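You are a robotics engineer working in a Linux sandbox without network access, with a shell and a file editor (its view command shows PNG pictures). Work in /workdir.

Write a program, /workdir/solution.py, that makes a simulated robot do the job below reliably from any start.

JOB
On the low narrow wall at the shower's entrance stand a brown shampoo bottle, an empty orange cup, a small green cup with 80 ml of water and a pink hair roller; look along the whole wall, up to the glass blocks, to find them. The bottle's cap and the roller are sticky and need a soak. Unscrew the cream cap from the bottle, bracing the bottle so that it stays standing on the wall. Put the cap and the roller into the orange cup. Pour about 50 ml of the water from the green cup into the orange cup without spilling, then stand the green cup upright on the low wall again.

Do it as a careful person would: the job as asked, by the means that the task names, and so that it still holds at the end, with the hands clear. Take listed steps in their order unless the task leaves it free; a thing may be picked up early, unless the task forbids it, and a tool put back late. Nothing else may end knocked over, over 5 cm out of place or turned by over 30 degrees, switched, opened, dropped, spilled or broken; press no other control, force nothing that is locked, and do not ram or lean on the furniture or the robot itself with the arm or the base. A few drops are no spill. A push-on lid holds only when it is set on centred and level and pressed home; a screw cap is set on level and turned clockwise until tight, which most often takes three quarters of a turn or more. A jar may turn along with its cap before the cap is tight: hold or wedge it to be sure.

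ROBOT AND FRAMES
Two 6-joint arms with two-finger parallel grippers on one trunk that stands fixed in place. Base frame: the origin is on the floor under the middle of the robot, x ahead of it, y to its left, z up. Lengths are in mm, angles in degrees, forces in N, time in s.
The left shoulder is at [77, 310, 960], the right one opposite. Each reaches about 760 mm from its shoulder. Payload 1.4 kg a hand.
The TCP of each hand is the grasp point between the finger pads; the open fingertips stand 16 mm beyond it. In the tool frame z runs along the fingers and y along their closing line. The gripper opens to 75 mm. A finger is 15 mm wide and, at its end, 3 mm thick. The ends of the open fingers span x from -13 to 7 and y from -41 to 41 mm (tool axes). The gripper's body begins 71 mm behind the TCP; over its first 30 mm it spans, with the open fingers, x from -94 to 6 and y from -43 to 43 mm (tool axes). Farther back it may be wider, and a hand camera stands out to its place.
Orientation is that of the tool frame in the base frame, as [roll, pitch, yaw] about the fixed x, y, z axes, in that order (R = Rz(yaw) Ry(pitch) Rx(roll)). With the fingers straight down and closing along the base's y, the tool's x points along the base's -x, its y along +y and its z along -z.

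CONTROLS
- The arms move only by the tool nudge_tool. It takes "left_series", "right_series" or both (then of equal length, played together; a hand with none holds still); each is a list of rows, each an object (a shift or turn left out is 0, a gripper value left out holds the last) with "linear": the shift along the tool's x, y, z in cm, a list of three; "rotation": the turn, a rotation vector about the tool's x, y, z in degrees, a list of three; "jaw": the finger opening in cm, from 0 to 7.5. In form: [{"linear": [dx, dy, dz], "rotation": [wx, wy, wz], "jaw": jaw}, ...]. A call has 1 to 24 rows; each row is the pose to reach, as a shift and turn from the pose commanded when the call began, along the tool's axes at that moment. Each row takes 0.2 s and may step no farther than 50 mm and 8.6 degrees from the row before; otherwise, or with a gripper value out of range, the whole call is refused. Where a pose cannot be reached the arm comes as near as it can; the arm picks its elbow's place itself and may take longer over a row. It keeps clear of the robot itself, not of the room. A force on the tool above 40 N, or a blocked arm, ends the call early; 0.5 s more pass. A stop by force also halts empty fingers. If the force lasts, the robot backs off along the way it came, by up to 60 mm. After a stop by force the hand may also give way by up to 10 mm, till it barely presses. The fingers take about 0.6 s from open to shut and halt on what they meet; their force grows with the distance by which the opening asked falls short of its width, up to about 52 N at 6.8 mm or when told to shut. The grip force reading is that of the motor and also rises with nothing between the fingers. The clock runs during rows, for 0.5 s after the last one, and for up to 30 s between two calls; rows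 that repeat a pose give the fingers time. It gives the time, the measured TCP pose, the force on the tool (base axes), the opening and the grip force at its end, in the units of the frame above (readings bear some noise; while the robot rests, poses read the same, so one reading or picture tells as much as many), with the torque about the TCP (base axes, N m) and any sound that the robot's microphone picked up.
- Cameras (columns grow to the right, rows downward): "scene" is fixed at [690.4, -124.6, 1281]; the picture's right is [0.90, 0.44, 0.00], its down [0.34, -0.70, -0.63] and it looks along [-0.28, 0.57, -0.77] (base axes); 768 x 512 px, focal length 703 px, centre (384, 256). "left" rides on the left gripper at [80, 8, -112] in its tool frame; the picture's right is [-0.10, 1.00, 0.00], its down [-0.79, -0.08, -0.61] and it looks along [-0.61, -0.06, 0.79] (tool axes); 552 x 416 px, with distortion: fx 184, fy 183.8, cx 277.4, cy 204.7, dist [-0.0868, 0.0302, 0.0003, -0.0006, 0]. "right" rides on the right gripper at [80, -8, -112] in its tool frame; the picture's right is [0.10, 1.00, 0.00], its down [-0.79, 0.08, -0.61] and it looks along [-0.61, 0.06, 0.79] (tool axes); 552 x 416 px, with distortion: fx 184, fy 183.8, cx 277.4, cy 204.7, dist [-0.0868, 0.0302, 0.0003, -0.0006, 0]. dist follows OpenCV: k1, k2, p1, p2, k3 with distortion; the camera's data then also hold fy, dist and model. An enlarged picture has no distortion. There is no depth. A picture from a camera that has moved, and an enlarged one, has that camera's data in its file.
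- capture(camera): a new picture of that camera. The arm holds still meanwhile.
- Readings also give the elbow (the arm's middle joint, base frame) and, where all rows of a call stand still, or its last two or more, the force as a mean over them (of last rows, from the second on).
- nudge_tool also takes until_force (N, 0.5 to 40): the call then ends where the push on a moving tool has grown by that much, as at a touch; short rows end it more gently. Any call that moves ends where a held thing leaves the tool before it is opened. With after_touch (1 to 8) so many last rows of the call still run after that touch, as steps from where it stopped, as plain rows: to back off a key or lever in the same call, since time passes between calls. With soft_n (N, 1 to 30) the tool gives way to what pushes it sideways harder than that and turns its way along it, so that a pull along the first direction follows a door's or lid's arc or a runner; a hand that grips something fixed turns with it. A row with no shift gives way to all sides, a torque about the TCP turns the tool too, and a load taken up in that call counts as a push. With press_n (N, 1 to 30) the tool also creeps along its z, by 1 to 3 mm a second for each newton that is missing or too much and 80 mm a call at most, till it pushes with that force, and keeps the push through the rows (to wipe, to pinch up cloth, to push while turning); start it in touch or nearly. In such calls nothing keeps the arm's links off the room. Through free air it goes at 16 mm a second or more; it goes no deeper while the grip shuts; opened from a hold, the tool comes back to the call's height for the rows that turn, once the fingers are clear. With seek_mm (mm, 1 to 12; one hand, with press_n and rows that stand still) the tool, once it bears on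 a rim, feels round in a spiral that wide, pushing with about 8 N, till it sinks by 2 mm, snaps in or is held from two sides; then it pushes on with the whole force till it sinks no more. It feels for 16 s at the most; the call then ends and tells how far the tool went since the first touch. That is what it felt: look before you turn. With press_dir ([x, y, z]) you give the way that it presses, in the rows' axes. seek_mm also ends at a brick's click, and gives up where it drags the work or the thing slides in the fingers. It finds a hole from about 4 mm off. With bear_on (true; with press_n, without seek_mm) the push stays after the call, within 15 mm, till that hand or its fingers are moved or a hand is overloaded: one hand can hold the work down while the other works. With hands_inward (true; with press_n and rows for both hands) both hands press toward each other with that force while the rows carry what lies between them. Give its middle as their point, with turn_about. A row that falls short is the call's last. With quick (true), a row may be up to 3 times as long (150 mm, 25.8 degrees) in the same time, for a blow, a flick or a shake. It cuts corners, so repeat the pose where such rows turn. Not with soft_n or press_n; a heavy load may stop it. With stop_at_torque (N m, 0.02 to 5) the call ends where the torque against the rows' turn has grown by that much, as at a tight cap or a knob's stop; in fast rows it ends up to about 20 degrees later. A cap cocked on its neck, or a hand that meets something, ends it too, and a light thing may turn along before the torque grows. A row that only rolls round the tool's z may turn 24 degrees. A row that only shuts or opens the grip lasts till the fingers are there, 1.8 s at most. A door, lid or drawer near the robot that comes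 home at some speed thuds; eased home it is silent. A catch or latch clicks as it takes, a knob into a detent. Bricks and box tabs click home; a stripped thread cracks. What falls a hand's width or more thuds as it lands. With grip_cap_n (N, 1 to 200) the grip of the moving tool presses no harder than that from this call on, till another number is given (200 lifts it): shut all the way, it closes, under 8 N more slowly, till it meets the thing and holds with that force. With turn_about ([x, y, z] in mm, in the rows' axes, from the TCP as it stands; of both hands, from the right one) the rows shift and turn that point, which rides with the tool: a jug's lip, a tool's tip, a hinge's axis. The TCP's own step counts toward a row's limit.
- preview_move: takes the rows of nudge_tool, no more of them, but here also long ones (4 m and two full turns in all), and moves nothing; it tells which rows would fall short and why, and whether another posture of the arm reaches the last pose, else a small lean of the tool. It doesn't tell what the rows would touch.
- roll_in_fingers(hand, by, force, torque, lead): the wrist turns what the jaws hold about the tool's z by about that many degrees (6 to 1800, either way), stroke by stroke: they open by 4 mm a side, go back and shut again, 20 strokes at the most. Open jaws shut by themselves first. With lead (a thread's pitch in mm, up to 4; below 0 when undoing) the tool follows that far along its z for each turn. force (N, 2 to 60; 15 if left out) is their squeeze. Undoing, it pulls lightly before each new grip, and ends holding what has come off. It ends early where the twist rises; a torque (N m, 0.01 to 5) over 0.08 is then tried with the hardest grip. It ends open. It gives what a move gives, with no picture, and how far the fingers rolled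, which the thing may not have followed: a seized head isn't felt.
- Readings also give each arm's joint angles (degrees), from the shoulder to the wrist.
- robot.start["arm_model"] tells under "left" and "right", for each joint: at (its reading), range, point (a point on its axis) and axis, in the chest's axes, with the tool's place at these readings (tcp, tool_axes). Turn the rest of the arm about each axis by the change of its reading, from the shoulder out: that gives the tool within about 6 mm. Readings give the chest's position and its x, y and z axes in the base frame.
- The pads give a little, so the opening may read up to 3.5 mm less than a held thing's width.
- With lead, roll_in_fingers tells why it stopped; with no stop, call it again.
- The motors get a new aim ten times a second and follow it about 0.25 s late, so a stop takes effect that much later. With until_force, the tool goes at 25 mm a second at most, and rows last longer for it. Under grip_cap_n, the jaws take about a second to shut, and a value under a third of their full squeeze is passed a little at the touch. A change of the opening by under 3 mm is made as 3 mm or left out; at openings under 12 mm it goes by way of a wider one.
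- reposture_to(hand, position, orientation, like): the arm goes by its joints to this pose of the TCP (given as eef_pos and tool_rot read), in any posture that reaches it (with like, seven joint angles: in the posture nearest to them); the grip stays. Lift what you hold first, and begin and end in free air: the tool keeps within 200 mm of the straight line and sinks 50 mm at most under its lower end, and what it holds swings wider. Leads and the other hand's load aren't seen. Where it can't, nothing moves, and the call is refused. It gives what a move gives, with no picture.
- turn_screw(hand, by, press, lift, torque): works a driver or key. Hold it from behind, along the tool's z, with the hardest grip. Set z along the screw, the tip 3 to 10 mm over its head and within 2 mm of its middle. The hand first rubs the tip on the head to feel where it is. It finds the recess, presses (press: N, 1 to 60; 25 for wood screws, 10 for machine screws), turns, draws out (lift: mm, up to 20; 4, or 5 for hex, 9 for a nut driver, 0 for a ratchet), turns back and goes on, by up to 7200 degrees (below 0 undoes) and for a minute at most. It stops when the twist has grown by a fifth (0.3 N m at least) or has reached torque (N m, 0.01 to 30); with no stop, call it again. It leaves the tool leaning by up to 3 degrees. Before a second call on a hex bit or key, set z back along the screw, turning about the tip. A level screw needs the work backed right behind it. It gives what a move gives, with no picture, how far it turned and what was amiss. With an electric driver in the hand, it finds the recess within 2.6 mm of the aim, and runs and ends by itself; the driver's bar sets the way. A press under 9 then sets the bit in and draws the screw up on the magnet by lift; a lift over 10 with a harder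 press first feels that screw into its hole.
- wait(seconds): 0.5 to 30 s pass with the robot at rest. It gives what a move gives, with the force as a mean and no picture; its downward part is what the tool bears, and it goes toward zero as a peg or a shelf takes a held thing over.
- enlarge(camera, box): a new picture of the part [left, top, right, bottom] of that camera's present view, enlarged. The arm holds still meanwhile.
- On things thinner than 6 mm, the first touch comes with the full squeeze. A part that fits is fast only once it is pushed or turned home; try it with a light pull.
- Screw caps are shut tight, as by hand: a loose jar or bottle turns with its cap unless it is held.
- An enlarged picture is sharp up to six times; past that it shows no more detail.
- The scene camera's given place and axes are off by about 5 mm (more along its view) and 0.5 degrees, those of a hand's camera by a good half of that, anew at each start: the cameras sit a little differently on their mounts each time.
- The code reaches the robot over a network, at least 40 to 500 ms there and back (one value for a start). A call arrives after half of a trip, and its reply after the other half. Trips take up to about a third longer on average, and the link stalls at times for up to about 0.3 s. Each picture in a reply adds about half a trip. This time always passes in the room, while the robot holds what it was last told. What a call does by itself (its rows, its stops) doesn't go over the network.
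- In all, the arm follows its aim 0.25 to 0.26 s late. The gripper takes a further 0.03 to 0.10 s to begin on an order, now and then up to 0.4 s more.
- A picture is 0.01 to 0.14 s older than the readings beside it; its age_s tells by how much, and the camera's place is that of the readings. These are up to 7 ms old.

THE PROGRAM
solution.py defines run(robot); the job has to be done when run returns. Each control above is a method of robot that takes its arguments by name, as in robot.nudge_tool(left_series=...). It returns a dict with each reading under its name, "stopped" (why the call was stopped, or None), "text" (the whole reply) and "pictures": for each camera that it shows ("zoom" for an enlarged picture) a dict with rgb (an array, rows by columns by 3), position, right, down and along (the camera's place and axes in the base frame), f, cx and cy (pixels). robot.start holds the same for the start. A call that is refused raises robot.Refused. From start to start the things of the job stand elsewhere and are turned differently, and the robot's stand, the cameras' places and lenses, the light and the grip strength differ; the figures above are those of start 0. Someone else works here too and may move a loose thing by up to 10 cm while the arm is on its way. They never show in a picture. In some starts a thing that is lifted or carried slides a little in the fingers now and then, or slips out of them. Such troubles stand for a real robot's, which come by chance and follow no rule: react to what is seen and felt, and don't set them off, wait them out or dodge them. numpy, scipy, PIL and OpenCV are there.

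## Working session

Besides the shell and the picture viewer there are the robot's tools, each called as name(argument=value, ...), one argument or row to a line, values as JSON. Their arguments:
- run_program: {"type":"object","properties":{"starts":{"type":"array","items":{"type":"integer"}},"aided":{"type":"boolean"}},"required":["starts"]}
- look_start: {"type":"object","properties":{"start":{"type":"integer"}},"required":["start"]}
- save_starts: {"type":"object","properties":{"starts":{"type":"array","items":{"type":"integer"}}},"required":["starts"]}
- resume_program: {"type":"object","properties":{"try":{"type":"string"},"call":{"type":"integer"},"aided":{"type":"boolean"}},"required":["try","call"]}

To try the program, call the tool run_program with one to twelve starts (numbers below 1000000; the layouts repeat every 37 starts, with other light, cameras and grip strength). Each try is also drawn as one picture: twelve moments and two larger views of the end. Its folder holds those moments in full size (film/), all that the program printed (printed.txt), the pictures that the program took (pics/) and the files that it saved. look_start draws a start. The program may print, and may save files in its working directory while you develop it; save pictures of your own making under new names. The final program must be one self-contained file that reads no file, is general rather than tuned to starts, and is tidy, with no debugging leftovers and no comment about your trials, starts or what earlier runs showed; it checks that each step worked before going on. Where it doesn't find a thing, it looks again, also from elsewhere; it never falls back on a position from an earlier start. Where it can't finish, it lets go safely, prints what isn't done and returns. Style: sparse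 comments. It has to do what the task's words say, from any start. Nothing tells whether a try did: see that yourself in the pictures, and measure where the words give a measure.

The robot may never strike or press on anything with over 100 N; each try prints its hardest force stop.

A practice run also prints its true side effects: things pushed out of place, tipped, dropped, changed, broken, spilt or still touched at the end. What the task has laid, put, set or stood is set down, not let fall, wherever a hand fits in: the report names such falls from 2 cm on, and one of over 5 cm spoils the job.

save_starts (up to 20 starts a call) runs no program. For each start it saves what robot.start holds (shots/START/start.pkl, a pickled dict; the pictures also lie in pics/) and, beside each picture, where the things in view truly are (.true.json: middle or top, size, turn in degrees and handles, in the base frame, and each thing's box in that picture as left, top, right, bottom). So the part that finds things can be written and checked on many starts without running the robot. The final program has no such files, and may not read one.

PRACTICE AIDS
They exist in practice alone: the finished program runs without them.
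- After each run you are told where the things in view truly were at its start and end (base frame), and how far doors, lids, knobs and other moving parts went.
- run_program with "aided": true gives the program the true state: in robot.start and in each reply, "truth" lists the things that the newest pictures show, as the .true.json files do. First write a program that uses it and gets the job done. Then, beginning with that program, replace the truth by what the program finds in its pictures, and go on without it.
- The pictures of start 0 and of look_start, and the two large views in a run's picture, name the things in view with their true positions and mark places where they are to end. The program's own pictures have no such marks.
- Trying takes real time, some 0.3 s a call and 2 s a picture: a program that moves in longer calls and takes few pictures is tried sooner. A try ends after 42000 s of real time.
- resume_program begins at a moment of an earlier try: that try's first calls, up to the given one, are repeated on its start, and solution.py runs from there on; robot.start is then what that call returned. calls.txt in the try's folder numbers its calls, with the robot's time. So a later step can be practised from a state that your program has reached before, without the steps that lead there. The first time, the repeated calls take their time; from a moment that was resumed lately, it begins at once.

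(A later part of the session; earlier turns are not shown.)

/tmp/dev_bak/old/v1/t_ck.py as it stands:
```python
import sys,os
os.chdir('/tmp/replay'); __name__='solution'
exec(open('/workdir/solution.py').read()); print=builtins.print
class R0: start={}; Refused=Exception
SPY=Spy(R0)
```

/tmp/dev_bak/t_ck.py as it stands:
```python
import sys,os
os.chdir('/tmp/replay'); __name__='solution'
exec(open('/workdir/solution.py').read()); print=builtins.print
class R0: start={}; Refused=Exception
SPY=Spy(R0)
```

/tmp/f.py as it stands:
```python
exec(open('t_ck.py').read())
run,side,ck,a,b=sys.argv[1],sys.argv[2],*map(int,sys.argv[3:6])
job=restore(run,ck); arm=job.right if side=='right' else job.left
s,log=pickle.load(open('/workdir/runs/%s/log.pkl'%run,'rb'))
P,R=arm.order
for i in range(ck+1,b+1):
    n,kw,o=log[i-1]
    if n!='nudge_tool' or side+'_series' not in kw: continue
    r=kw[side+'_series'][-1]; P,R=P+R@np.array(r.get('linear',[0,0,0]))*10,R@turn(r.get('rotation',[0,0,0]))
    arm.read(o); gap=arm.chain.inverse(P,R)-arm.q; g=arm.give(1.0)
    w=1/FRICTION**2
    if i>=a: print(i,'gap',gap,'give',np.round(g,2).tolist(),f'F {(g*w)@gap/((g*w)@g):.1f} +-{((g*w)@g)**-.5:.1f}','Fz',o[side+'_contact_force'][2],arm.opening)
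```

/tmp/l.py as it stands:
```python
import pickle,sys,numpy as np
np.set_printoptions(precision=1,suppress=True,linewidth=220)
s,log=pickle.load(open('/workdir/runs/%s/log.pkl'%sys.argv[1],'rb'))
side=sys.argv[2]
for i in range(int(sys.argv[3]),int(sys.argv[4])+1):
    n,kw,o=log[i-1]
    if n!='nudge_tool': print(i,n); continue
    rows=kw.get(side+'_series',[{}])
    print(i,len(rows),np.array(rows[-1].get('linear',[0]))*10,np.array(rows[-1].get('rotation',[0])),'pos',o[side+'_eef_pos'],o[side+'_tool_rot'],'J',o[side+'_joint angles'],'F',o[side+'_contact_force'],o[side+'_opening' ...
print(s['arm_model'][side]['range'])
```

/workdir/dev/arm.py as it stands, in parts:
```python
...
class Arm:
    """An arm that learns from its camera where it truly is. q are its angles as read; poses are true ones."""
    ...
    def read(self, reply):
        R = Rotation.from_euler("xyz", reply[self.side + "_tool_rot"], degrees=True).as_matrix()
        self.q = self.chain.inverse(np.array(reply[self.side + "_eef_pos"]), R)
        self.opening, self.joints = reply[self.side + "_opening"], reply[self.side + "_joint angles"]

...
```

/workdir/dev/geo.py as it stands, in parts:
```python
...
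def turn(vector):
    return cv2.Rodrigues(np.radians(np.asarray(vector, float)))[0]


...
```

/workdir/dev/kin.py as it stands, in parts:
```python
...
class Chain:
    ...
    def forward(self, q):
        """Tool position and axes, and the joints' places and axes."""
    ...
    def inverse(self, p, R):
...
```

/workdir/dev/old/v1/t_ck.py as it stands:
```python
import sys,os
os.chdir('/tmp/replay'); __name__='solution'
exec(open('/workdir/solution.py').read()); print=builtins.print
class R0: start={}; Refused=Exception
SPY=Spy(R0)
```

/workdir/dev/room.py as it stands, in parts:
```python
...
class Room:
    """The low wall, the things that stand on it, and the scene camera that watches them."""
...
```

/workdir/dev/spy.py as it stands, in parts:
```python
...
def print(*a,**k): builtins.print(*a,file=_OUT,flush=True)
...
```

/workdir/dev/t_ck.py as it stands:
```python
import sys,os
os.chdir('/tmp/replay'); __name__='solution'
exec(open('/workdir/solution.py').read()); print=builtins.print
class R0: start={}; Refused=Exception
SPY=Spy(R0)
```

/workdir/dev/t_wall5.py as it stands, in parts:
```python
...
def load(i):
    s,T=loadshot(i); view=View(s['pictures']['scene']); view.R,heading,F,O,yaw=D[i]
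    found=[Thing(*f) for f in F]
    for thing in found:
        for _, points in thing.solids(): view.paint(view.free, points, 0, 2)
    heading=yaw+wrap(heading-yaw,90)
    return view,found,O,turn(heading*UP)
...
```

```bash
cd /workdir/runs/055_start88; ls . pics | head -30 | tr '\n' ' '; grep -A42 " measure " trace.txt | head -75 | cut -c1-230
```

```text
.: calls.txt ck104.pkl ck176.pkl ck194.pkl ck227.pkl ck247.pkl ck272.pkl ck293.pkl ck331.pkl ck35.pkl ck366.pkl ck64.pkl ck79.pkl film film.png log.pkl pics printed.txt solution.py trace.txt views.pkl  pics: 000_left.json 000_left.png 000_right.json 000_right.png 000_scene.json 000_scene.png [302 537s cpu0.9]  measure 62.1
[303 543s cpu0.0] l jaw (75,) 74.9
[306 551s cpu0.1] l travel q [-14.  51. 116.  16.   1. -53.] err [0.1, 0.34, -0.32, -0.31, -0.04, 0.04]
[307 551s cpu0.3]  survey unseen  moved 
[308 551s] l look o0.92/61 g0.90/56 b0.39/12 vague 1.8 jump [-1.2 -1.5  0.3 -0.2  0.1 -0. ] things 0.4 1.1 0.0
[310 556s cpu0.1] l travel q [-14.  79. 101.   3.   1. -53.] err [0.12, 0.03, 0.08, -0.29, 0.04, -0.23]
[311 556s cpu0.2]  survey unseen  moved 
[314 561s cpu0.0] l line [348.5 195.5 527. ] miss [ 0.8 -0.6  0.8  0.1 -0.2  0.1]
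[315 561s] l look o0.94/103 g0.85/84 b0.53/40 vague 1.3 jump [-1.1 -0.4  0.6 -0.1  0.  -0. ] things 0.6 0.6 1.2
[318 566s cpu0.0] l line [349.2 195.4 497. ] miss [-1.1  0.8 -0.4  0.2  0.3  0. ]
[319 566s] l look o0.83/82 g0.78/82 b0.48/39 vague 1.2 jump [ 0.1 -0.2 -0.3 -0.1 -0.1  0. ] things 0.4 0.2 0.3
[322 572s cpu0.0] l line [349.2 195.2 472. ] miss [-0.8 -0.3 -0.4  0.1 -0.2  0.1]
[323 572s] l look o0.88/64 g0.67/70 b0.41/24 vague 1.1 jump [-0.4  0.1  1.6 -0.   0.   0. ] things 1.1 0.8 0.0
[326 576s cpu0.0] l line [350.  195.1 472. ] miss [-0.4 -0.1 -0.3  0.1 -0.3 -0. ]
[327 578s cpu0.0] l jaw (0, 32) 55.0
[330 583s cpu0.0] l line [350.7 195.8 477.5] miss [ 0.5 -0.5 -0.2  0.  -0.4 -0. ]
[331 583s] l look held 0.66/95 [ 1.3  0.4 30.2] [ -0.1  -0.1 -57.3] o0.84/64 b0.49/34 vague 1.1 jump [-0.2 -0.4  0.3  0.   0.   0.1] things 0.9 1.5
CK 331 after pick
[331 583s cpu2.8]  pick green l57h32/40/90 green[346, 196, 476] y-174 t0
[334 594s cpu0.2] l travel q [-19.  87.  75.  21.   1. -58.] err [-0.12, 0.1, -0.37, 0.16, 0.32, -0.25]
[335 594s cpu0.3]  survey unseen  moved 
[336 594s] l look held 0.63/92 [ 1.4  0.5 30.2] [ -0.1  -0.2 -57.3] o1.00/78 b0.61/51 vague 1.4 jump [ 0.6 -0.2 -1.4  0.1 -0.1 -0.1] things 1.6 2.4
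[339 603s cpu0.3]  survey unseen  moved 
[340 603s] l look held 0.60/90 [ 1.4  0.4 29.9] [ -0.7  -0.4 -57.3] o0.77/63 b0.67/61 vague 1.2 jump [-0.7 -0.6 -0.9 -0.1  0.1 -0. ] things 0.2 1.5
[341 605s cpu0.0] l line [403.1 133.4 558.9] miss [ 0.  -0.3 -0.  -0.2  0.4 -0.1]
[346 618s] l look held 0.56/81 [ 1.7  0.5 29.6] [ -0.5  -0.1 -57.3] o0.98/80 b0.62/54 vague 1.2 jump [ 0.6  0.4  0.4  0.1 -0.1 -0. ] things 0.4 1.2
[349 627s cpu0.3] l travel q [-14.  88.  91.   4.   1. -53.] err [-0.02, -0.04, -0.14, -0.13, -0.12, 0.14]
[350 627s cpu0.2]  survey unseen  moved 
[351 627s] l look held 0.64/94 [ 1.3  0.7 29.7] [ -0.4  -0.2 -57.3] o0.77/68 b0.60/53 vague 1.3 jump [-0.5  0.2 -0.   0.1  0.   0. ] things 0.3 1.1
[356 636s cpu0.1] l line [359.  191.4 475.7] miss [-0.4  0.1 -0.2 -0.1  0.   0. ]
[357 636s] l look held 0.64/89 [ 2.   0.3 29.5] [ -0.3  -0.6 -57.3] o0.72/55 b0.59/46 vague 1.2 jump [-0.4 -0.7  1.8 -0.2  0.  -0.1] things 0.8 1.8
[358 638s cpu0.0] l line [359.1 192.4 475.5] miss [ 0.2 -1.2 -0.8 -0.  -0.2 -0.2]
[359 639s cpu0.0] l line [359.1 192.4 471.5] miss [-1.   0.1 -0.2  0.1  0.  -0.1]
[360 641s cpu0.0] l line [359.1 192.4 467.5] miss [ 0.6 -0.1  3.9  0.1  0.8  0.2]
[361 644s cpu0.0] l relax by withdraw
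[362 645s cpu0.0] l jaw (75,) 75.0
[365 648s] l look o0.88/97 b0.55/45 g0.89/91 vague 1.1 jump [ 0.1  0.3 -1.7  0.1 -0.1  0. ] things 0.5 0.8 1.2
CK 366 after set_down
[366 648s cpu1.4]  set_down orange[354, 97, 488] y105 t0 bottle[358, 401, 521] y-90 t0 green[356, 193, 470] y-169 t0
[369 660s cpu0.1] l travel q [ 23. -29. 122.  61.  -5. -48.] err [0.18, -0.53, 0.4, -0.81, -0.23, 0.25]
[370 660s cpu0.2]  survey unseen  moved 
[371 660s cpu0.8]  measure 12.4
[372 660s cpu0.2]  survey unseen  moved 
Done.
```

```bash
cd /workdir/runs/055_start107; awk -F'[][ ]' '/^\[/{n=$2} n>=535 && n<=625' trace.txt | cut -c1-240
```

```text
[536 807s cpu0.1] r line [426.2 -68.5 534. ] miss [ 0.7  0.8  0.  -0.  -0.2  0. ]
[537 807s] r look o0.88/97 b1.00/13 g0.75/79 vague 1.4 jump [-1.   0.3  1.5  0.  -0.   0. ] things 0.9 0.0 1.3
[540 812s cpu0.0] r line [427.5 -68.3 504. ] miss [ 0.9  0.6 -0.1  0.1 -0.1  0. ]
[541 812s] r look o0.78/82 b0.83/30 g0.72/78 vague 1.1 jump [-0.2 -0.1  1.  -0.  -0.   0. ] things 0.4 0.0 0.4
[546 818s cpu0.1] r line [427.2 -68.1 479. ] miss [ 0.6 -0.  -0.4 -0.1 -0.1 -0. ]
[547 818s] r look o0.78/76 b0.63/17 g0.54/47 vague 1.2 jump [-0.7 -0.4  0.7 -0.  -0.  -0. ] things 2.2 0.0 2.4
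[549 820s cpu0.0] r line [429.3 -66.8 479. ] miss [0.1 0.6 0.2 0.1 0.1 0.1]
[550 822s cpu0.0] r jaw (0, 32) 55.4
[555 828s cpu0.1] r line [428.1 -66.7 482.4] miss [ 1.8  0.4  1.8  0.1 -0.2 -0.1]
[556 828s] r look held 0.47/62 [-4.8  0.1 37.8] [  0.5   0.6 -57.3] o0.82/75 b0.71/22 vague 1.2 jump [ 0.2  0.1  0.6  0.  -0.1 -0.1] things 0.4 0.0
CK 556 after pick
[556 828s cpu3.1]  pick green r57h39/10/90 green[437, -70, 477] y169 t1
[560 844s] r look held 0.50/69 [-6.   0.  37.5] [  2.    0.2 -57.3] o0.72/58 b0.00/0 vague 1.3 jump [ 0.5  0.6 -0.8  0.  -0.2  0.1] things 2.4 0.0
[562 847s cpu0.0] r line [468.1 -28.1 483.7] miss [-0.8 -1.  -0.6 -0.2 -0.1 -0.1]
[563 847s] r look held 0.50/65 [-6.  -0.1 37.5] [  2.6   0.5 -57.2] o0.75/60 b0.00/0 vague 1.3 jump [-0.  -0.3  0.9 -0.1 -0.1 -0. ] things 1.4 0.0
[568 853s cpu0.1] r line [468.2 -28.4 483.8] miss [ 7.9  4.2  5.2  0.7 -1.2 -0. ]
[569 855s cpu0.0] r line [468.2 -28.4 479.8] miss [-0.4 -0.2 -0.9 -0.1 -0.2  0. ]
[570] MISS [34.9 18.  38.7]
[571 858s cpu0.0] r back_off [453.7 -35.3 466.6]
Blocked: something holds the right arm back
[573 860s cpu0.3]  survey unseen  moved 
[574 860s] r look held 0.49/66 [-6.8 -0.3 37.1] [  2.9   0.5 -57.2] o0.71/60 b0.00/0 vague 1.3 jump [ 0.  -0.1  0.9 -0.  -0.1  0. ] things 0.9 0.0
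[579 866s cpu0.1] r line [468.9 -26.4 483.4] miss [-2.2 -1.6  0.2 -0.4  0.6  0. ]
[580 866s] r look held 0.57/77 [-6.6 -0.3 37.3] [  2.8   0.7 -57.2] o0.76/60 b0.00/0 vague 1.3 jump [-0.3  0.  -0.2  0.   0.   0. ] things 1.1 0.0
[585 871s cpu0.1] r line [468.9 -26.6 483.5] miss [-0.2 -1.5 -1.4 -0.1  0.1 -0.2]
[590 877s cpu0.1] r line [468.9 -26.6 479.5] miss [-3.9 -3.  -3.7 -0.1  0.5 -0.2]
  !! 591 nudge_tool stopped in row 5 (right hand): the force on the tool passed its limit at 40 N (the readings are from after the stop); the commanded pose is now the measured one []
Refused: row 1 steps farther than a row can; nothing moved
Traceback (most recent call last):
  File "solution.py", line 1039, in follow
    self.send(goals)
    ~~~~~~~~~^^^^^^^
  File "solution.py", line 2070, in send
    _s(self,goals); m=self.place()[0]-self.place(goals[-1])[0]
    ~~^^^^^^^^^^^^
  File "solution.py", line 1002, in send
    self.command(self.trail[1:])
    ~~~~~~~~~~~~^^^^^^^^^^^^^^^^
  File "solution.py", line 1010, in command
    if not self.nudge(self.rows(orders)):
           ~~~~~~~~~~^^^^^^^^^^^^^^^^^^^
  File "solution.py", line 963, in nudge
    raise Blocked(f"the {self.side} arm was stopped: {reply['stopped']}")
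<run_path>.Blocked: the right arm was stopped: stopped in row 5 (right hand): the force on the tool passed its limit at 40 N (the readings are from after the stop); the commanded pose is now the measured one

During handling of the above exception, another exception occurred:

Traceback (most recent call last):
  File "solution.py", line 1997, in attempt
    self.recover()
    ~~~~~~~~~~~~^^
  File "solution.py", line 2050, in g
    t=time.process_time(); o=f(self,*a,**k); print(f'[{len(SPY.log)} {SPY.t:.0f}s cpu{time.process_time()-t:.1f}] {getattr(self,"side","")[:1]} {name}',show(self,o,*a,**k)); return o
                             ~^^^^^^^^^^^^^
  File "solution.py", line 1988, in recover
    self.empty_hands(keep="cap")
    ~~~~~~~~~~~~~~~~^^^^^^^^^^^^
  File "solution.py", line 1975, in empty_hands
    self.set_down(arm, foot, level)
    ~~~~~~~~~~~~~^^^^^^^^^^^^^^^^^^
  File "solution.py", line 2050, in g
    t=time.process_time(); o=f(self,*a,**k); print(f'[{len(SPY.log)} {SPY.t:.0f}s cpu{time.process_time()-t:.1f}] {getattr(self,"side","")[:1]} {name}',show(self,o,*a,**k)); return o
                             ~^^^^^^^^^^^^^
  File "solution.py", line 2102, in g
    o=f(self,*a,**k); checkpoint(self); print(f'CK {BASE+len(SPY.log)} after {name}'); return o
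  File "solution.py", line 1743, in set_down
    arm.line(*arm.upright_at(foot - 2 * UP, R), pace=3)
    ~~~~~~~~^^^^^^^^^^^^^^^^^^^^^^^^^^^^^^^^^^^^^^^^^^^
  File "solution.py", line 2050, in g
    t=time.process_time(); o=f(self,*a,**k); print(f'[{len(SPY.log)} {SPY.t:.0f}s cpu{time.process_time()-t:.1f}] {getattr(self,"side","")[:1]} {name}',show(self,o,*a,**k)); return o
                             ~^^^^^^^^^^^^^
  File "solution.py", line 1072, in line
    self.follow(self.straight(self.place(), (p, R)), pace)
    ~~~~~~~~~~~^^^^^^^^^^^^^^^^^^^^^^^^^^^^^^^^^^^^^^^^^^^
  File "solution.py", line 1044, in follow
    self.back_off()
    ~~~~~~~~~~~~~^^
  File "solution.py", line 2050, in g
    t=time.process_time(); o=f(self,*a,**k); print(f'[{len(SPY.log)} {SPY.t:.0f}s cpu{time.process_time()-t:.1f}] {getattr(self,"side","")[:1]} {name}',show(self,o,*a,**k)); return o
                             ~^^^^^^^^^^^^^
  File "solution.py", line 1051, in back_off
    self.command(self.trail[reached::-1][:24])
    ~~~~~~~~~~~~^^^^^^^^^^^^^^^^^^^^^^^^^^^^^^
  File "solution.py", line 1010, in command
    if not self.nudge(self.rows(orders)):
           ~~~~~~~~~~^^^^^^^^^^^^^^^^^^^
  File "solution.py", line 952, in nudge
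    reply = self.robot.nudge_tool(**{self.side + "_series": rows}, **options)
  File "solution.py", line 2037, in call
    o=getattr(s.r,name)(**kw); s.note(o)
Refused: row 1 steps farther than a row can; nothing moved

[593 880s cpu0.2]  survey unseen  moved 
[594 880s] r look held 0.56/76 [-6.5 -0.4 36.9] [  2.8   0.8 -57.2] o0.86/89 b0.43/35 vague 1.1 jump [-1.8 -0.2  2.6  0.   0.   0.1] things 1.2 6.4
  !! 595 nudge_tool stopped in row 3 (right hand): the force on the tool passed its limit at 40 N (the readings are from after the stop); the commanded pose is now the measured one []
[596 883s cpu0.0] r back_off [497.  -10.4 514.9]
Blocked: the right arm was stopped: stopped in row 3 (right hand): the force on the tool passed its limit at 40 N (the readings are from after the stop); the commanded pose is now the measured one
[598 884s cpu0.3]  survey unseen  moved 
  !! 599 nudge_tool stopped in row 4 (right hand): the force on the tool passed its limit at 40 N (the readings are from after the stop); the commanded pose is now the measured one []
[600 887s cpu0.0] r back_off [495.3 -11.4 510.9]
Blocked: the right arm was stopped: stopped in row 4 (right hand): the force on the tool passed its limit at 40 N (the readings are from after the stop); the commanded pose is now the measured one
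[602 888s cpu0.2]  survey unseen  moved 
[603] MISS [13.   6.8 21.9]
  !! 604 nudge_tool stopped in row 3 (right hand): the force on the tool passed its limit at 40 N (the readings are from after the stop); the commanded pose is now the measured one []
Blocked: the right arm was stopped: stopped in row 3 (right hand): the force on the tool passed its limit at 40 N (the readings are from after the stop); the commanded pose is now the measured one
[606 893s cpu0.2]  survey unseen  moved 
[607] MISS [10.2  4.7  9.9]
[607 894s cpu0.0] r line [479.7 -19.8 514.9] miss [10.   5.   9.9  0.6 -1.3 -0.1]
[608 894s] r look held 0.58/80 [-10.5  -0.9  39.6] [  4.7  -0.2 -57.1] o0.86/93 b0.59/63 vague 1.1 jump [ 2.7  1.6  0.1  0.2 -0.4 -0. ] things 3.7 2.9
[610 898s cpu0.1] r travel q [ 28. 103.  43.  30.   5.  99.] err [-0.0, -1.13, 1.67, -1.14, -0.13, 0.08]
[611 898s cpu0.2]  survey unseen  moved 
[612 898s] r look held 0.59/83 [-7.9 -0.5 37.4] [  3.6   1.1 -57.2] o0.82/62 b0.52/30 vague 1.2 jump [-0.  -0.5 -4.4 -0.3  0.2 -0.1] things 1.7 0.0
[613] MISS [8.1 6.8 9.7]
[617 904s cpu0.1] r line [458.5 -29.4 483.9] miss [ 1.1  0.  -0.7  0.2 -0.3 -0. ]
[618 904s] r look held 0.55/76 [-8.4 -0.8 37.9] [  3.9   0.8 -57.2] o0.78/62 b0.53/21 vague 1.3 jump [0.2 0.2 0.3 0.  0.  0. ] things 0.8 0.0
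[621 908s cpu0.0] r line [458.9 -29.  484.4] miss [ 1.2  0.4  0.2  0.4 -0.2 -0.1]
[622 909s cpu0.0] r line [458.9 -29.  480.4] miss [ 0.1  0.3  0.8  0.  -0.1  0.3]
[623 911s cpu0.0] r line [458.9 -29.  476.4] miss [ 1.2 -0.6  0.8 -0.1  0.2  0.1]
[624 913s cpu0.0] r relax by withdraw
[625 914s cpu0.0] r jaw (75,) 74.6
```

```bash
cd /workdir/dev; ls ../runs/055_start107 | tr '\n' ' '; sed -i "s/=='shampoo bottle'/==sys.argv[5]/" /tmp/l.py; python3 /tmp/l.py 055_start107 right 556 608 'dosing cup' | cut -c1-260; python3 /tmp/f.py 055_start107 right 556 557 591
```

```text
calls.txt ck111.pkl ck126.pkl ck151.pkl ck169.pkl ck205.pkl ck221.pkl ck248.pkl ck328.pkl ck34.pkl ck348.pkl ck379.pkl ck398.pkl ck427.pkl ck444.pkl ck483.pkl ck517.pkl ck556.pkl ck629.pkl ck65.pkl ck661.pkl ck677.pkl ck81.pkl film film.png log.pkl pics printed.txt solution.py trace.txt views.pkl 556 enlarge
557 22 [-13.3   5.    2. ] [ 0.1  0.2 27.1] pos [443.3, -43.1, 483.1] [177.3, 2.7, 162.9] J [29.9, 109.7, 0.0, 29.5, 37.0, 90.1, 46.9] F [3.7, 2.4, -3.1] 55.4 [([443.0, -62.0, 478.0], 1)]
558 22 [-15.5  21.9  -8.7] [-1.4 -0.5 26.9] pos [460.8, -29.1, 490.7] [175.5, 1.2, 136.1] J [29.0, 107.7, 0.0, 32.1, 35.5, 89.8, 72.9] F [-1.9, 0.8, 0.0] 55.4 [([461.0, -48.0, 483.0], 1)]
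559 22 [ 0.6 16.7 -0. ] [-0.1 -0.6 26.4] pos [468.3, -22.1, 486.9] [176.0, -0.1, 109.3] J [29.4, 105.8, 0.0, 37.9, 32.4, 90.6, 100.1] F [0.7, 0.4, -1.4] 54.7 [([469.0, -43.0, 478.0], 2)]
560 enlarge
561 5 [ 1.3 -6.6  8.8] [1.4 2.4 0.1] pos [470.4, -15.8, 486.6] [175.9, -2.5, 109.1] J [29.1, 107.9, 0.0, 33.7, 33.9, 88.3, 100.2] F [-4.0, -2.9, 4.2] 54.7 [([470.0, -36.0, 479.0], 1)]
562 2 [-2.1  0.7  0.1] [0.  0.2 0.1] pos [470.9, -18.5, 485.8] [175.9, -2.5, 108.9] J [28.9, 107.9, 0.0, 33.9, 33.8, 88.3, 100.1] F [-2.2, -0.3, 0.6] 54.7 [([469.0, -37.0, 478.0], 1)]
563 enlarge
564 3 [0.9 3.5 0.1] [-0.8  1.  -0.1] pos [474.8, -15.1, 487.7] [175.2, -3.5, 109.2] J [28.7, 108.3, 0.0, 32.8, 33.7, 87.4, 99.7] F [-1.7, 0.6, 1.4] 54.7 [([473.0, -34.0, 480.0], 2)]
565 2 [-0.8  6.8 -6.8] [-0.7 -0.5  0.3] pos [474.8, -17.5, 487.2] [175.5, -3.5, 109.0] J [28.4, 108.3, 0.0, 32.8, 33.8, 87.3, 99.6] F [4.7, 2.7, -4.3] 54.7 [([472.0, -36.0, 479.0], 2)]
566 2 [ 2.6 -3.4  1.4] [ 0.2 -0.1 -0.1] pos [467.3, -19.9, 481.5] [176.2, -3.4, 109.1] J [28.6, 108.2, 0.0, 34.8, 32.8, 87.3, 99.7] F [5.7, 3.5, -6.8] 54.7 [([466.0, -39.0, 472.0], 1)]
567 2 [ 2.6  4.5 -3.7] [-0.4 -0.  -0.2] pos [475.7, -13.7, 491.7] [175.1, -3.5, 109.3] J [28.8, 107.4, 0.0, 33.7, 33.6, 87.4, 99.7] F [-8.4, -5.3, 5.0] 54.7 [([475.0, -34.0, 483.0], 2)]
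568 2 [ -1.2 -10.   10.4] [ 0.8 -0.2 -0.1] pos [478.3, -11.3, 491.3] [174.3, -3.6, 109.4] J [28.9, 107.8, 0.0, 33.0, 33.0, 87.4, 99.7] F [3.3, 1.1, 0.0] 54.7 [([478.0, -32.0, 483.0], 2)]
569 9 [-1.1 -6.5  6.7] [ 1.  -0.1 -0.3] pos [469.8, -15.6, 480.8] [175.6, -3.2, 109.4] J [29.0, 109.7, 0.0, 31.6, 33.9, 87.5, 99.8] F [3.0, 0.1, -1.0] 54.7 [([469.0, -37.0, 474.0], 1)]
570 4 [-1.8  0.6  2.7] [0.2 0.5 0.2] pos [505.6, 2.4, 517.9] [170.9, -4.4, 109.6] J [28.7, 107.9, 0.0, 26.2, 36.2, 87.2, 99.7] F [-14.8, -8.3, 19.1] 54.7 [([494.0, -23.0, 508.0], 5)]
571 5 [ 1.8 -0.6 -2.7] [-0.2 -0.5 -0.2] pos [455.8, -22.7, 467.8] [177.7, -3.2, 109.3] J [28.9, 111.1, 0.0, 32.0, 34.1, 87.3, 99.8] F [9.2, 3.6, -11.3] 54.7 [([470.0, -36.0, 472.0], 2)]
572 wait
573 enlarge
574 enlarge
575 4 [  4.2  10.6 -14.3] [-0.4  0.9  0. ] pos [464.5, -18.0, 482.2] [177.0, -3.4, 109.3] J [28.9, 108.9, 0.0, 32.8, 34.7, 87.1, 99.7] F [-2.5, -2.4, -0.3] 54.7 [([463.0, -39.0, 474.0], 2)]
576 2 [1.  2.1 3.6] [-0.7  0.2  0.2] pos [478.2, -9.6, 491.5] [174.8, -3.9, 109.5] J [28.9, 109.3, 0.0, 29.6, 35.3, 87.0, 99.7] F [-7.9, -6.0, 8.1] 54.7 [([476.0, -32.0, 485.0], 2)]
577 2 [-5.1 -7.7  6.4] [ 0.8 -0.5  0.4] pos [475.4, -12.9, 486.1] [175.3, -3.8, 109.2] J [28.7, 110.1, 0.0, 29.3, 35.3, 87.0, 99.9] F [2.0, 1.7, -0.4] 54.7 [([472.0, -34.0, 480.0], 2)]
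578 2 [ 2.7  1.1 -3.9] [-0.3  0.  -0.8] pos [465.9, -16.5, 478.6] [176.4, -3.7, 109.4] J [28.9, 110.3, 0.0, 30.9, 34.7, 87.0, 99.7] F [9.0, 4.3, -7.1] 54.7 [([463.0, -38.0, 471.0], 2)]
579 2 [ 1.6  7.8 -6.9] [-0.7 -0.1  0.4] pos [468.7, -15.0, 484.4] [176.4, -3.5, 109.4] J [28.9, 109.4, 0.0, 31.0, 35.4, 87.1, 99.8] F [2.9, 0.8, -4.1] 54.7 [([466.0, -37.0, 477.0], 2)]
580 enlarge
581 3 [-0.4 -0.8  1.6] [-0.3 -0.1  0. ] pos [469.8, -14.6, 484.0] [175.7, -3.5, 109.4] J [29.0, 108.7, 0.0, 32.9, 33.6, 87.3, 99.8] F [-2.2, -1.7, 0.9] 54.7 [([469.0, -36.0, 476.0], 2)]
582 2 [-0.2 -9.5  7.4] [1.3 0.4 0.1] pos [469.4, -13.9, 485.8] [175.9, -3.5, 109.5] J [29.1, 108.4, 0.0, 32.9, 34.0, 87.2, 99.8] F [-7.3, -4.6, 5.8] 54.7 [([469.0, -35.0, 478.0], 1)]
583 2 [-2.9  3.3  0.9] [-0.6  0.1  0.4] pos [473.3, -13.6, 484.9] [175.4, -3.9, 109.1] J [28.8, 109.7, 0.0, 30.6, 34.5, 87.0, 100.0] F [-2.8, -1.2, 2.0] 54.7 [([470.0, -34.0, 478.0], 2)]
584 2 [ 2.6  5.2 -6.3] [-0.7 -0.4 -0.9] pos [470.0, -13.8, 481.9] [175.6, -3.6, 109.4] J [29.0, 109.7, 0.0, 31.3, 34.1, 87.2, 99.9] F [1.2, -0.7, -2.3] 54.7 [([468.0, -36.0, 474.0], 2)]
585 2 [-2.5  2.1 -2.9] [-0.1 -0.   0.3] pos [471.2, -15.3, 483.3] [175.7, -3.5, 109.2] J [28.8, 109.4, 0.0, 31.5, 34.2, 87.2, 99.8] F [6.9, 3.5, -6.6] 54.7 [([468.0, -35.0, 475.0], 2)]
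586 4 [  2.6 -11.1  10.9] [ 1.3  0.4 -0.3] pos [474.3, -10.4, 487.7] [175.3, -3.8, 109.6] J [29.1, 109.7, 0.0, 29.8, 35.2, 87.0, 99.8] F [-10.5, -6.7, 10.7] 54.7 [([472.0, -33.0, 482.0], 2)]
587 2 [-5.8 -2.5  6.6] [-0.1 -0.6  0.9] pos [482.3, -9.0, 490.5] [174.0, -4.0, 109.2] J [28.8, 109.9, 0.0, 28.6, 34.8, 87.1, 99.9] F [-1.9, -0.5, 3.7] 54.7 [([478.0, -30.0, 485.0], 3)]
588 2 [ -0.8 -15.8   8.4] [ 2.1 -0.5 -0.7] pos [480.7, -8.3, 495.5] [174.8, -3.7, 109.6] J [29.0, 109.2, 0.0, 28.8, 36.3, 87.3, 99.7] F [-17.1, -9.2, 19.1] 54.7 [([478.0, -31.0, 491.0], 2)]
589 2 [ -1.8 -12.1  13.4] [ 0.8 -0.   0.5] pos [468.5, -14.7, 475.2] [175.4, -3.6, 109.2] J [29.0, 111.2, 0.0, 29.9, 33.8, 87.2, 100.1] F [-1.9, -1.0, 6.2] 54.7 [([469.0, -35.0, 472.0], 2)]
590 2 [  1.2  13.2 -14.1] [-0.9  0.6 -0.2] pos [467.4, -16.9, 476.9] [176.1, -3.7, 109.1] J [28.8, 110.6, 0.0, 30.6, 34.3, 87.0, 99.9] F [-3.6, -1.4, 3.7] 54.7 [([465.0, -37.0, 471.0], 1)]
591 5 [-0.5 -7.1 10.7] [ 0.7 -0.7 -0.4] pos [493.1, -2.6, 508.9] [173.1, -3.9, 109.6] J [28.9, 108.2, 0.0, 27.5, 36.8, 87.3, 99.6] F [-0.1, -0.5, 0.7] 54.7 [([488.0, -26.0, 502.0], 3)]
592 wait
593 enlarge
594 enlarge
595 7 [ -5.9 -21.3  20. ] [ 3.1 -0.2  0.1] pos [494.1, -2.2, 519.4] [174.2, -3.8, 109.6] J [28.8, 107.3, 0.0, 26.5, 39.9, 87.2, 99.6] F [0.2, 0.2, -0.5] 54.7 [([486.0, -26.0, 514.0], 2)]
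596 1 [-0.7 -2.1 10.3] [-1.1  0.1  0. ] pos [501.9, 2.3, 514.9] [171.4, -4.2, 109.8] J [28.9, 108.2, 0.0, 26.2, 36.4, 87.2, 99.6] F [8.3, 4.9, -6.8] 54.7 [([496.0, -21.0, 508.0], 5)]
597 wait
598 enlarge
599 4 [ 0.5 -0.9 -7.1] [ 2.2 -0.6 -0.3] pos [489.6, -6.2, 518.1] [175.4, -3.6, 109.4] J [28.7, 106.8, 0.0, 27.8, 40.3, 87.2, 99.6] F [0.9, 0.6, -4.4] 54.7 [([484.0, -28.0, 514.0], 2)]
600 1 [1.7 3.7 9.7] [-2.3  0.3 -0.2] pos [500.1, 1.4, 511.0] [171.1, -4.1, 109.8] J [28.9, 107.8, 0.0, 28.2, 34.6, 87.4, 99.6] F [7.8, 4.9, -7.5] 54.7 [([505.0, -17.0, 511.0], 7)]
601 wait
602 enlarge
603 4 [  0.9   4.5 -14.6] [ 2.   0.  -0.1] pos [502.2, 2.2, 533.4] [173.3, -3.8, 110.0] J [28.9, 105.6, 0.0, 26.6, 40.5, 87.3, 99.3] F [-1.8, -1.9, -0.4] 54.7 [([494.0, -22.0, 527.0], 3)]
604 4 [-0.9 -4.  14.7] [-2.  -0.   0.1] pos [485.6, -7.2, 516.3] [176.2, -3.3, 109.8] J [28.8, 107.4, 0.0, 26.9, 41.5, 87.3, 99.3] F [9.1, 5.3, -8.6] 54.7 [([486.0, -26.0, 517.0], 2)]
605 wait
606 enlarge
607 3 [-0.4  2.7 -2.2] [-1.1  0.6 -0.1] pos [495.1, -3.1, 524.0] [174.0, -3.7, 109.8] J [28.7, 105.0, 0.0, 30.2, 38.2, 87.3, 99.3] F [7.9, 4.5, -8.2] 54.7 [([491.0, -23.0, 515.0], 2)]
608 enlarge
[[-148.0, 173.0], [-88.0, 118.0], [0.0, 0.0], [2.0, 175.0], [-88.0, 88.0], [2.0, 178.0], [-118.0, 118.0]]
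557 gap [-0.1 -0.3  0.2  0.2  0.1  0.5] give [0.0, 0.32, 0.14, -0.08, -0.17, -0.01] F -0.4 +-1.1 Fz -3.1 55.4
558 gap [-0.1 -0.7  0.4 -0.1  0.1  0.6] give [0.0, 0.33, 0.15, 0.04, -0.23, -0.02] F -0.4 +-1.0 Fz 0.0 55.4
559 gap [ 0.2 -1.2  0.  -0.2  0.3  0.5] give [0.0, 0.34, 0.16, 0.13, -0.23, -0.02] F -1.5 +-0.9 Fz -1.4 54.7
561 gap [-0.2  0.2 -0.6  0.5  0.6 -0.1] give [0.0, 0.34, 0.16, 0.15, -0.26, -0.02] F -1.1 +-0.8 Fz 4.2 54.7
562 gap [-0.2  0.7 -1.7  1.2  0.9 -0.3] give [0.0, 0.34, 0.16, 0.14, -0.27, -0.02] F -2.0 +-0.8 Fz 0.6 54.7
564 gap [-0.3  0.4 -0.7  0.3  0.8 -0.3] give [0.0, 0.35, 0.17, 0.16, -0.28, -0.02] F -1.6 +-0.8 Fz 1.4 54.7
565 gap [-0.1 -1.1  0.5 -0.3  0.2  0.1] give [0.0, 0.35, 0.16, 0.15, -0.28, -0.02] F -0.5 +-0.8 Fz -4.3 54.7
566 gap [ 0.2 -1.2 -0.4  0.2  0.   0.3] give [0.0, 0.34, 0.16, 0.14, -0.28, -0.02] F -0.8 +-0.8 Fz -6.8 54.7
567 gap [ 0.2 -0.5 -0.4  0.2 -0.   0.3] give [0.0, 0.35, 0.17, 0.16, -0.28, -0.02] F -0.5 +-0.8 Fz 5.0 54.7
568 gap [ 0.2  0.5  0.2  0.1 -0.   0.3] give [0.0, 0.35, 0.17, 0.18, -0.28, -0.02] F 0.6 +-0.7 Fz 0.0 54.7
569 gap [ 0.1  0.7 -0.9  0.8  0.2 -0. ] give [0.0, 0.34, 0.16, 0.15, -0.28, -0.02] F -0.3 +-0.8 Fz -1.0 54.7
570 gap [ 0.1  4.4  1.   0.   0.3 -0.1] give [0.0, 0.37, 0.19, 0.26, -0.28, -0.04] F 2.0 +-0.7 Fz 19.1 54.7
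571 gap [ 0.2 -0.8 -1.1  0.4 -0.2 -0. ] give [0.0, 0.33, 0.15, 0.11, -0.28, -0.01] F -1.0 +-0.8 Fz -11.3 54.7
575 gap [ 0.1 -0.  -2.9  1.6  0.6 -0. ] give [0.0, 0.34, 0.16, 0.12, -0.28, -0.01] F -3.1 +-0.8 Fz -0.3 54.7
576 gap [ 0.2  0.9 -1.6  0.9  0.6  0.3] give [0.0, 0.35, 0.17, 0.17, -0.28, -0.02] F -1.5 +-0.7 Fz 8.1 54.7
577 gap [0.1 0.2 0.3 0.  0.3 0.3] give [0.0, 0.35, 0.17, 0.16, -0.28, -0.02] F -0.1 +-0.8 Fz -0.4 54.7
578 gap [ 0.2 -1.1  0.2  0.1  0.2 -0.1] give [0.0, 0.34, 0.16, 0.14, -0.29, -0.02] F -0.4 +-0.8 Fz -7.1 54.7
579 gap [ 0.2 -1.1 -0.2 -0.1  0.1  0.3] give [0.0, 0.34, 0.16, 0.14, -0.28, -0.02] F -1.1 +-0.8 Fz -4.1 54.7
581 gap [ 0.2 -0.9 -0.5  0.2  0.1  0.4] give [0.0, 0.34, 0.16, 0.15, -0.28, -0.02] F -0.8 +-0.8 Fz 0.9 54.7
582 gap [ 0.1  0.8 -1.4  0.5  0.6  0.4] give [0.0, 0.34, 0.16, 0.15, -0.28, -0.02] F -2.0 +-0.8 Fz 5.8 54.7
583 gap [ 0.   0.3 -0.3 -0.2  0.4  0.3] give [0.0, 0.35, 0.17, 0.16, -0.29, -0.02] F -1.0 +-0.8 Fz 2.0 54.7
584 gap [ 0.1 -1.3  0.5 -0.3  0.  -0.1] give [0.0, 0.34, 0.16, 0.15, -0.28, -0.02] F -0.3 +-0.8 Fz -2.3 54.7
585 gap [-0.  -1.7  1.  -0.6  0.1 -0.1] give [0.0, 0.34, 0.16, 0.15, -0.28, -0.02] F -0.3 +-0.8 Fz -6.6 54.7
586 gap [ 0.1  0.7  0.1 -0.3  0.5 -0. ] give [0.0, 0.35, 0.17, 0.16, -0.28, -0.02] F -0.8 +-0.8 Fz 10.7 54.7
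587 gap [ 0.   1.5  0.9 -0.5 -0.1  0.3] give [0.0, 0.35, 0.17, 0.19, -0.28, -0.03] F 1.0 +-0.7 Fz 3.7 54.7
588 gap [ 0.2  2.9  1.6 -1.4 -0.1  0. ] give [0.0, 0.35, 0.17, 0.17, -0.28, -0.02] F 1.5 +-0.7 Fz 19.1 54.7
589 gap [ 0.2  2.6  0.7 -0.1  0.1  0.1] give [0.0, 0.34, 0.17, 0.16, -0.28, -0.02] F 1.7 +-0.8 Fz 6.2 54.7
590 gap [ 0.   1.6 -0.6  0.6  0.3 -0.2] give [0.0, 0.34, 0.16, 0.14, -0.28, -0.02] F 0.1 +-0.8 Fz 3.7 54.7
591 gap [ 0.3  7.8 -2.7  0.4 -0.  -0.1] give [0.0, 0.36, 0.18, 0.21, -0.28, -0.03] F 0.6 +-0.7 Fz 0.7 54.7
```

View /workdir/runs/055_start88/film.png

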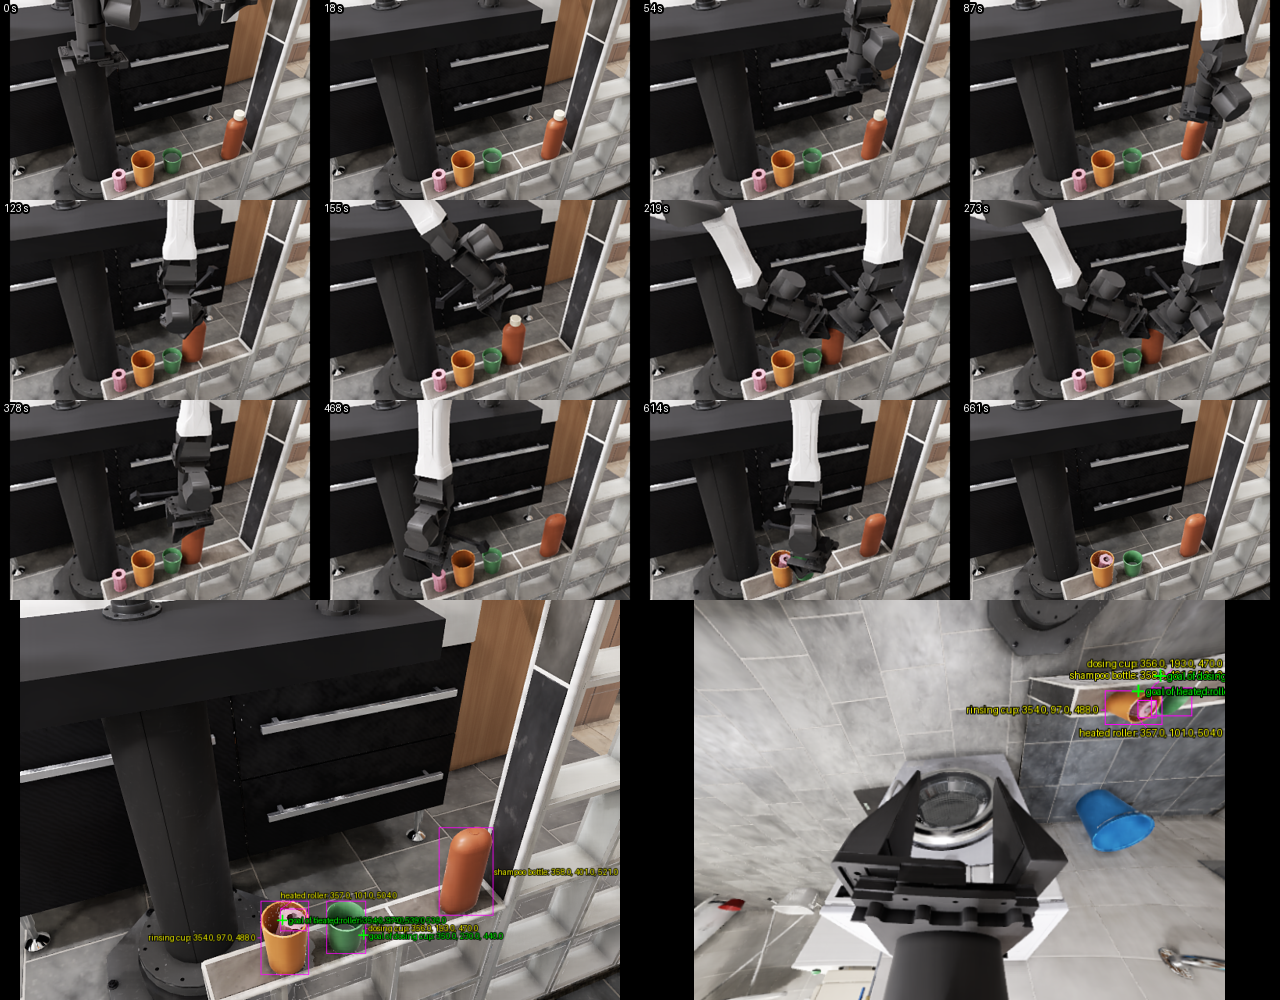

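```bash
cd /workdir/dev; cat > t_elb.py <<'E'
exec(open('t_ck.py').read())
import glob
allv=[]
for f in sorted(glob.glob('/workdir/runs/055*/log.pkl'))+['/workdir/runs/053_start70/log.pkl']:
    run=f.split('/')[-2]
    s,log=pickle.load(open(f,'rb'))
    class Rb: start=s; Refused=Exception
    room=Room(Rb); arms={k:Arm(Rb,room,k) for k in('left','right')}; shut={'left':False,'right':False}
    for i,(n,kw,o) in enumerate(log,1):
        if n=='reposture_to':
            arms[kw['hand']].order=np.array(kw['position']),Rotation.from_euler('xyz',kw['orientation'],degrees=True).as_matrix()
        if n!='nudge_tool': continue
        for side,arm in arms.items():
            arm.read(o)
            if o['stopped']: arm.order=arm.chain.forward(arm.q)[:2]; continue
            if side+'_series' not in kw: continue
            if 'out of reach' in o['text']: arm.order=arm.chain.forward(arm.q)[:2]; continue
            r=kw[side+'_series'][-1]; P,R=arm.order; arm.order=P+R@np.array(r.get('linear',[0,0,0]))*10,R@turn(r.get('rotation',[0,0,0]))
            if 'jaw' in r: shut[side]=r['jaw']==0; continue
            qo=arm.chain.inverse(*arm.order); gap=qo-arm.q
            allv.append((run,i,side,shut[side],arm.opening,arm.q,gap,np.linalg.norm(o[side+'_contact_force'])))
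    del log
print('crook',arm.chain.crook,arm.chain.low)
pickle.dump(allv,open('/tmp/elb.pkl','wb'))
E=np.array([[v[5][2],v[5][1],*v[6][1:3],v[7],v[3]] for v in allv])
for lo,hi in itertools.pairwise([20,28,31,34,37,40,45,50,60,80,180]):
    for sh in 0,1:
        m=(E[:,0]>lo)&(E[:,0]<=hi)&(E[:,5]==sh)
        if m.any(): print(lo,hi,'shut' if sh else 'open',m.sum(),'gap sh',np.percentile(E[m,2],[0,5,50,95,100]),'el',np.percentile(E[m,3],[0,5,50,95,100]),'F',np.percentile(E[m,4],[50,95,100]))
last=None
for v in allv:
    if v[5][2]<40:
        if (v[0],v[2])!=last or v[1]-li>12: print(f'\n{v[0]} {v[1]} {v[2]} w{v[4]:.0f} sh{v[5][1]:.0f}:',end='')
        last=(v[0],v[2]); li=v[1]; print(f' {v[5][2]:.0f}/{v[6][1]:.1f}',end='')
E
python3 t_elb.py | cut -c1-400
```

```text
crook 13.74429861817434 [-110.   -88.    25.7  -88.   -88.  -118. ]
20 28 shut 4 gap sh [-1.1 -1.   2.1  5.7  5.9] el [-10.3  -8.6   1.4   1.7   1.7] F [10.1 23.5 25.5]
28 31 shut 12 gap sh [-1.1 -0.7  0.6  2.8  2.9] el [-1.6 -1.1  0.2  1.6  1.7] F [ 6.  21.3 27.2]
31 34 open 1 gap sh [0.9 0.9 0.9 0.9 0.9] el [-0.8 -0.8 -0.8 -0.8 -0.8] F [9.4 9.4 9.4]
31 34 shut 15 gap sh [-1.7 -1.4 -0.7  0.7  0.8] el [-2.9 -1.8 -0.4  1.1  1.3] F [ 3.7 13.1 15. ]
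34 37 open 4 gap sh [-0.8 -0.8 -0.4  0.9  1.1] el [-1.4 -1.3 -0.2  0.4  0.5] F [5.2 9.  9.4]
34 37 shut 9 gap sh [-1.4 -1.3 -0.1  0.8  0.9] el [-1.7 -1.7 -0.2  1.   1.1] F [ 8.  12.2 13. ]
37 40 open 2 gap sh [0.6 0.6 0.7 0.8 0.8] el [-1.1 -1.1 -0.9 -0.8 -0.8] F [3.1 4.  4.1]
37 40 shut 10 gap sh [-2.1 -1.6 -0.4  1.2  1.6] el [-1.3 -1.1  0.   0.6  0.7] F [5.7 9.4 9.8]
40 45 open 60 gap sh [-1.5 -1.4 -0.8  0.6  0.7] el [-1.3 -0.5  0.4  1.4  1.7] F [ 3.9  9.3 10.5]
40 45 shut 53 gap sh [-2.6 -2.2 -0.   1.8  2.2] el [-1.2 -0.8  0.1  1.   1.4] F [ 6.6 13.1 14.4]
45 50 open 22 gap sh [-1.4 -1.1  0.4  1.   1.1] el [-1.3 -1.  -0.4  0.4  0.8] F [ 6.3 10.8 11.9]
45 50 shut 49 gap sh [-2.3 -2.  -0.5  0.6  0.9] el [-1.5 -1.1 -0.1  1.   1.8] F [ 5.3  8.8 11.7]
50 60 open 123 gap sh [-1.6 -1.1 -0.3  1.   1.4] el [-1.6 -1.  -0.2  0.6  1.8] F [ 5.2 10.3 14.5]
50 60 shut 149 gap sh [-2.4 -2.1 -0.3  1.   2.3] el [-1.5 -1.3 -0.2  0.7  1.5] F [ 5.  10.2 14.2]
60 80 open 397 gap sh [-1.5 -1.1 -0.   1.   1.4] el [-1.6 -0.9 -0.1  0.5  1. ] F [ 4.2  8.9 11.5]
60 80 shut 257 gap sh [-2.2 -1.8 -0.2  0.9  2.5] el [-1.5 -1.1 -0.3  0.6  1.1] F [ 5.1 10.  11.9]
80 180 open 974 gap sh [-1.3 -1.  -0.1  0.8  2.7] el [-1.6 -0.7 -0.   0.5  1.2] F [3.  6.  9.7]
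80 180 shut 727 gap sh [-2.  -1.5 -0.1  2.3  5. ] el [-1.3 -0.6 -0.   0.9  2.2] F [ 3.2  8.4 30.6]

055_start107 154 left w58 sh109: 38/0.6 39/0.7 38/0.4 37/0.9 36/0.2
055_start107 542 right w75 sh107: 37/0.8 36/-0.2 37/0.6 36/-0.5 37/-0.8 35/1.1 33/0.9 35/-0.9 35/-1.4 34/-1.1 36/-0.1 35/-0.2 29/-0.3 32/-0.7 38/-1.2 34/0.2 34/0.7 33/0.4 32/-1.1 35/-1.2 34/-0.5 33/0.5 32/0.7 26/4.4 32/-0.8 33/-0.0 30/0.9 29/0.2 31/-1.1 31/-1.1 33/-0.9 33/0.8 31/0.3 31/-1.3 31/-1.7 29/0.7 28/1.5 28/2.9 30/2.6 30/1.6 26/-0.2 28/0.4 26/5.9 30/-0.1
055_start107 623 right w55 sh107: 38/1.6 37/0.6
055_start74 392 left w66 sh98: 39/-0.7 40/-0.7 40/-2.1 39/-0.4 39/-0.4
055_start90 234 right w30 sh70: 26/-1.1
```

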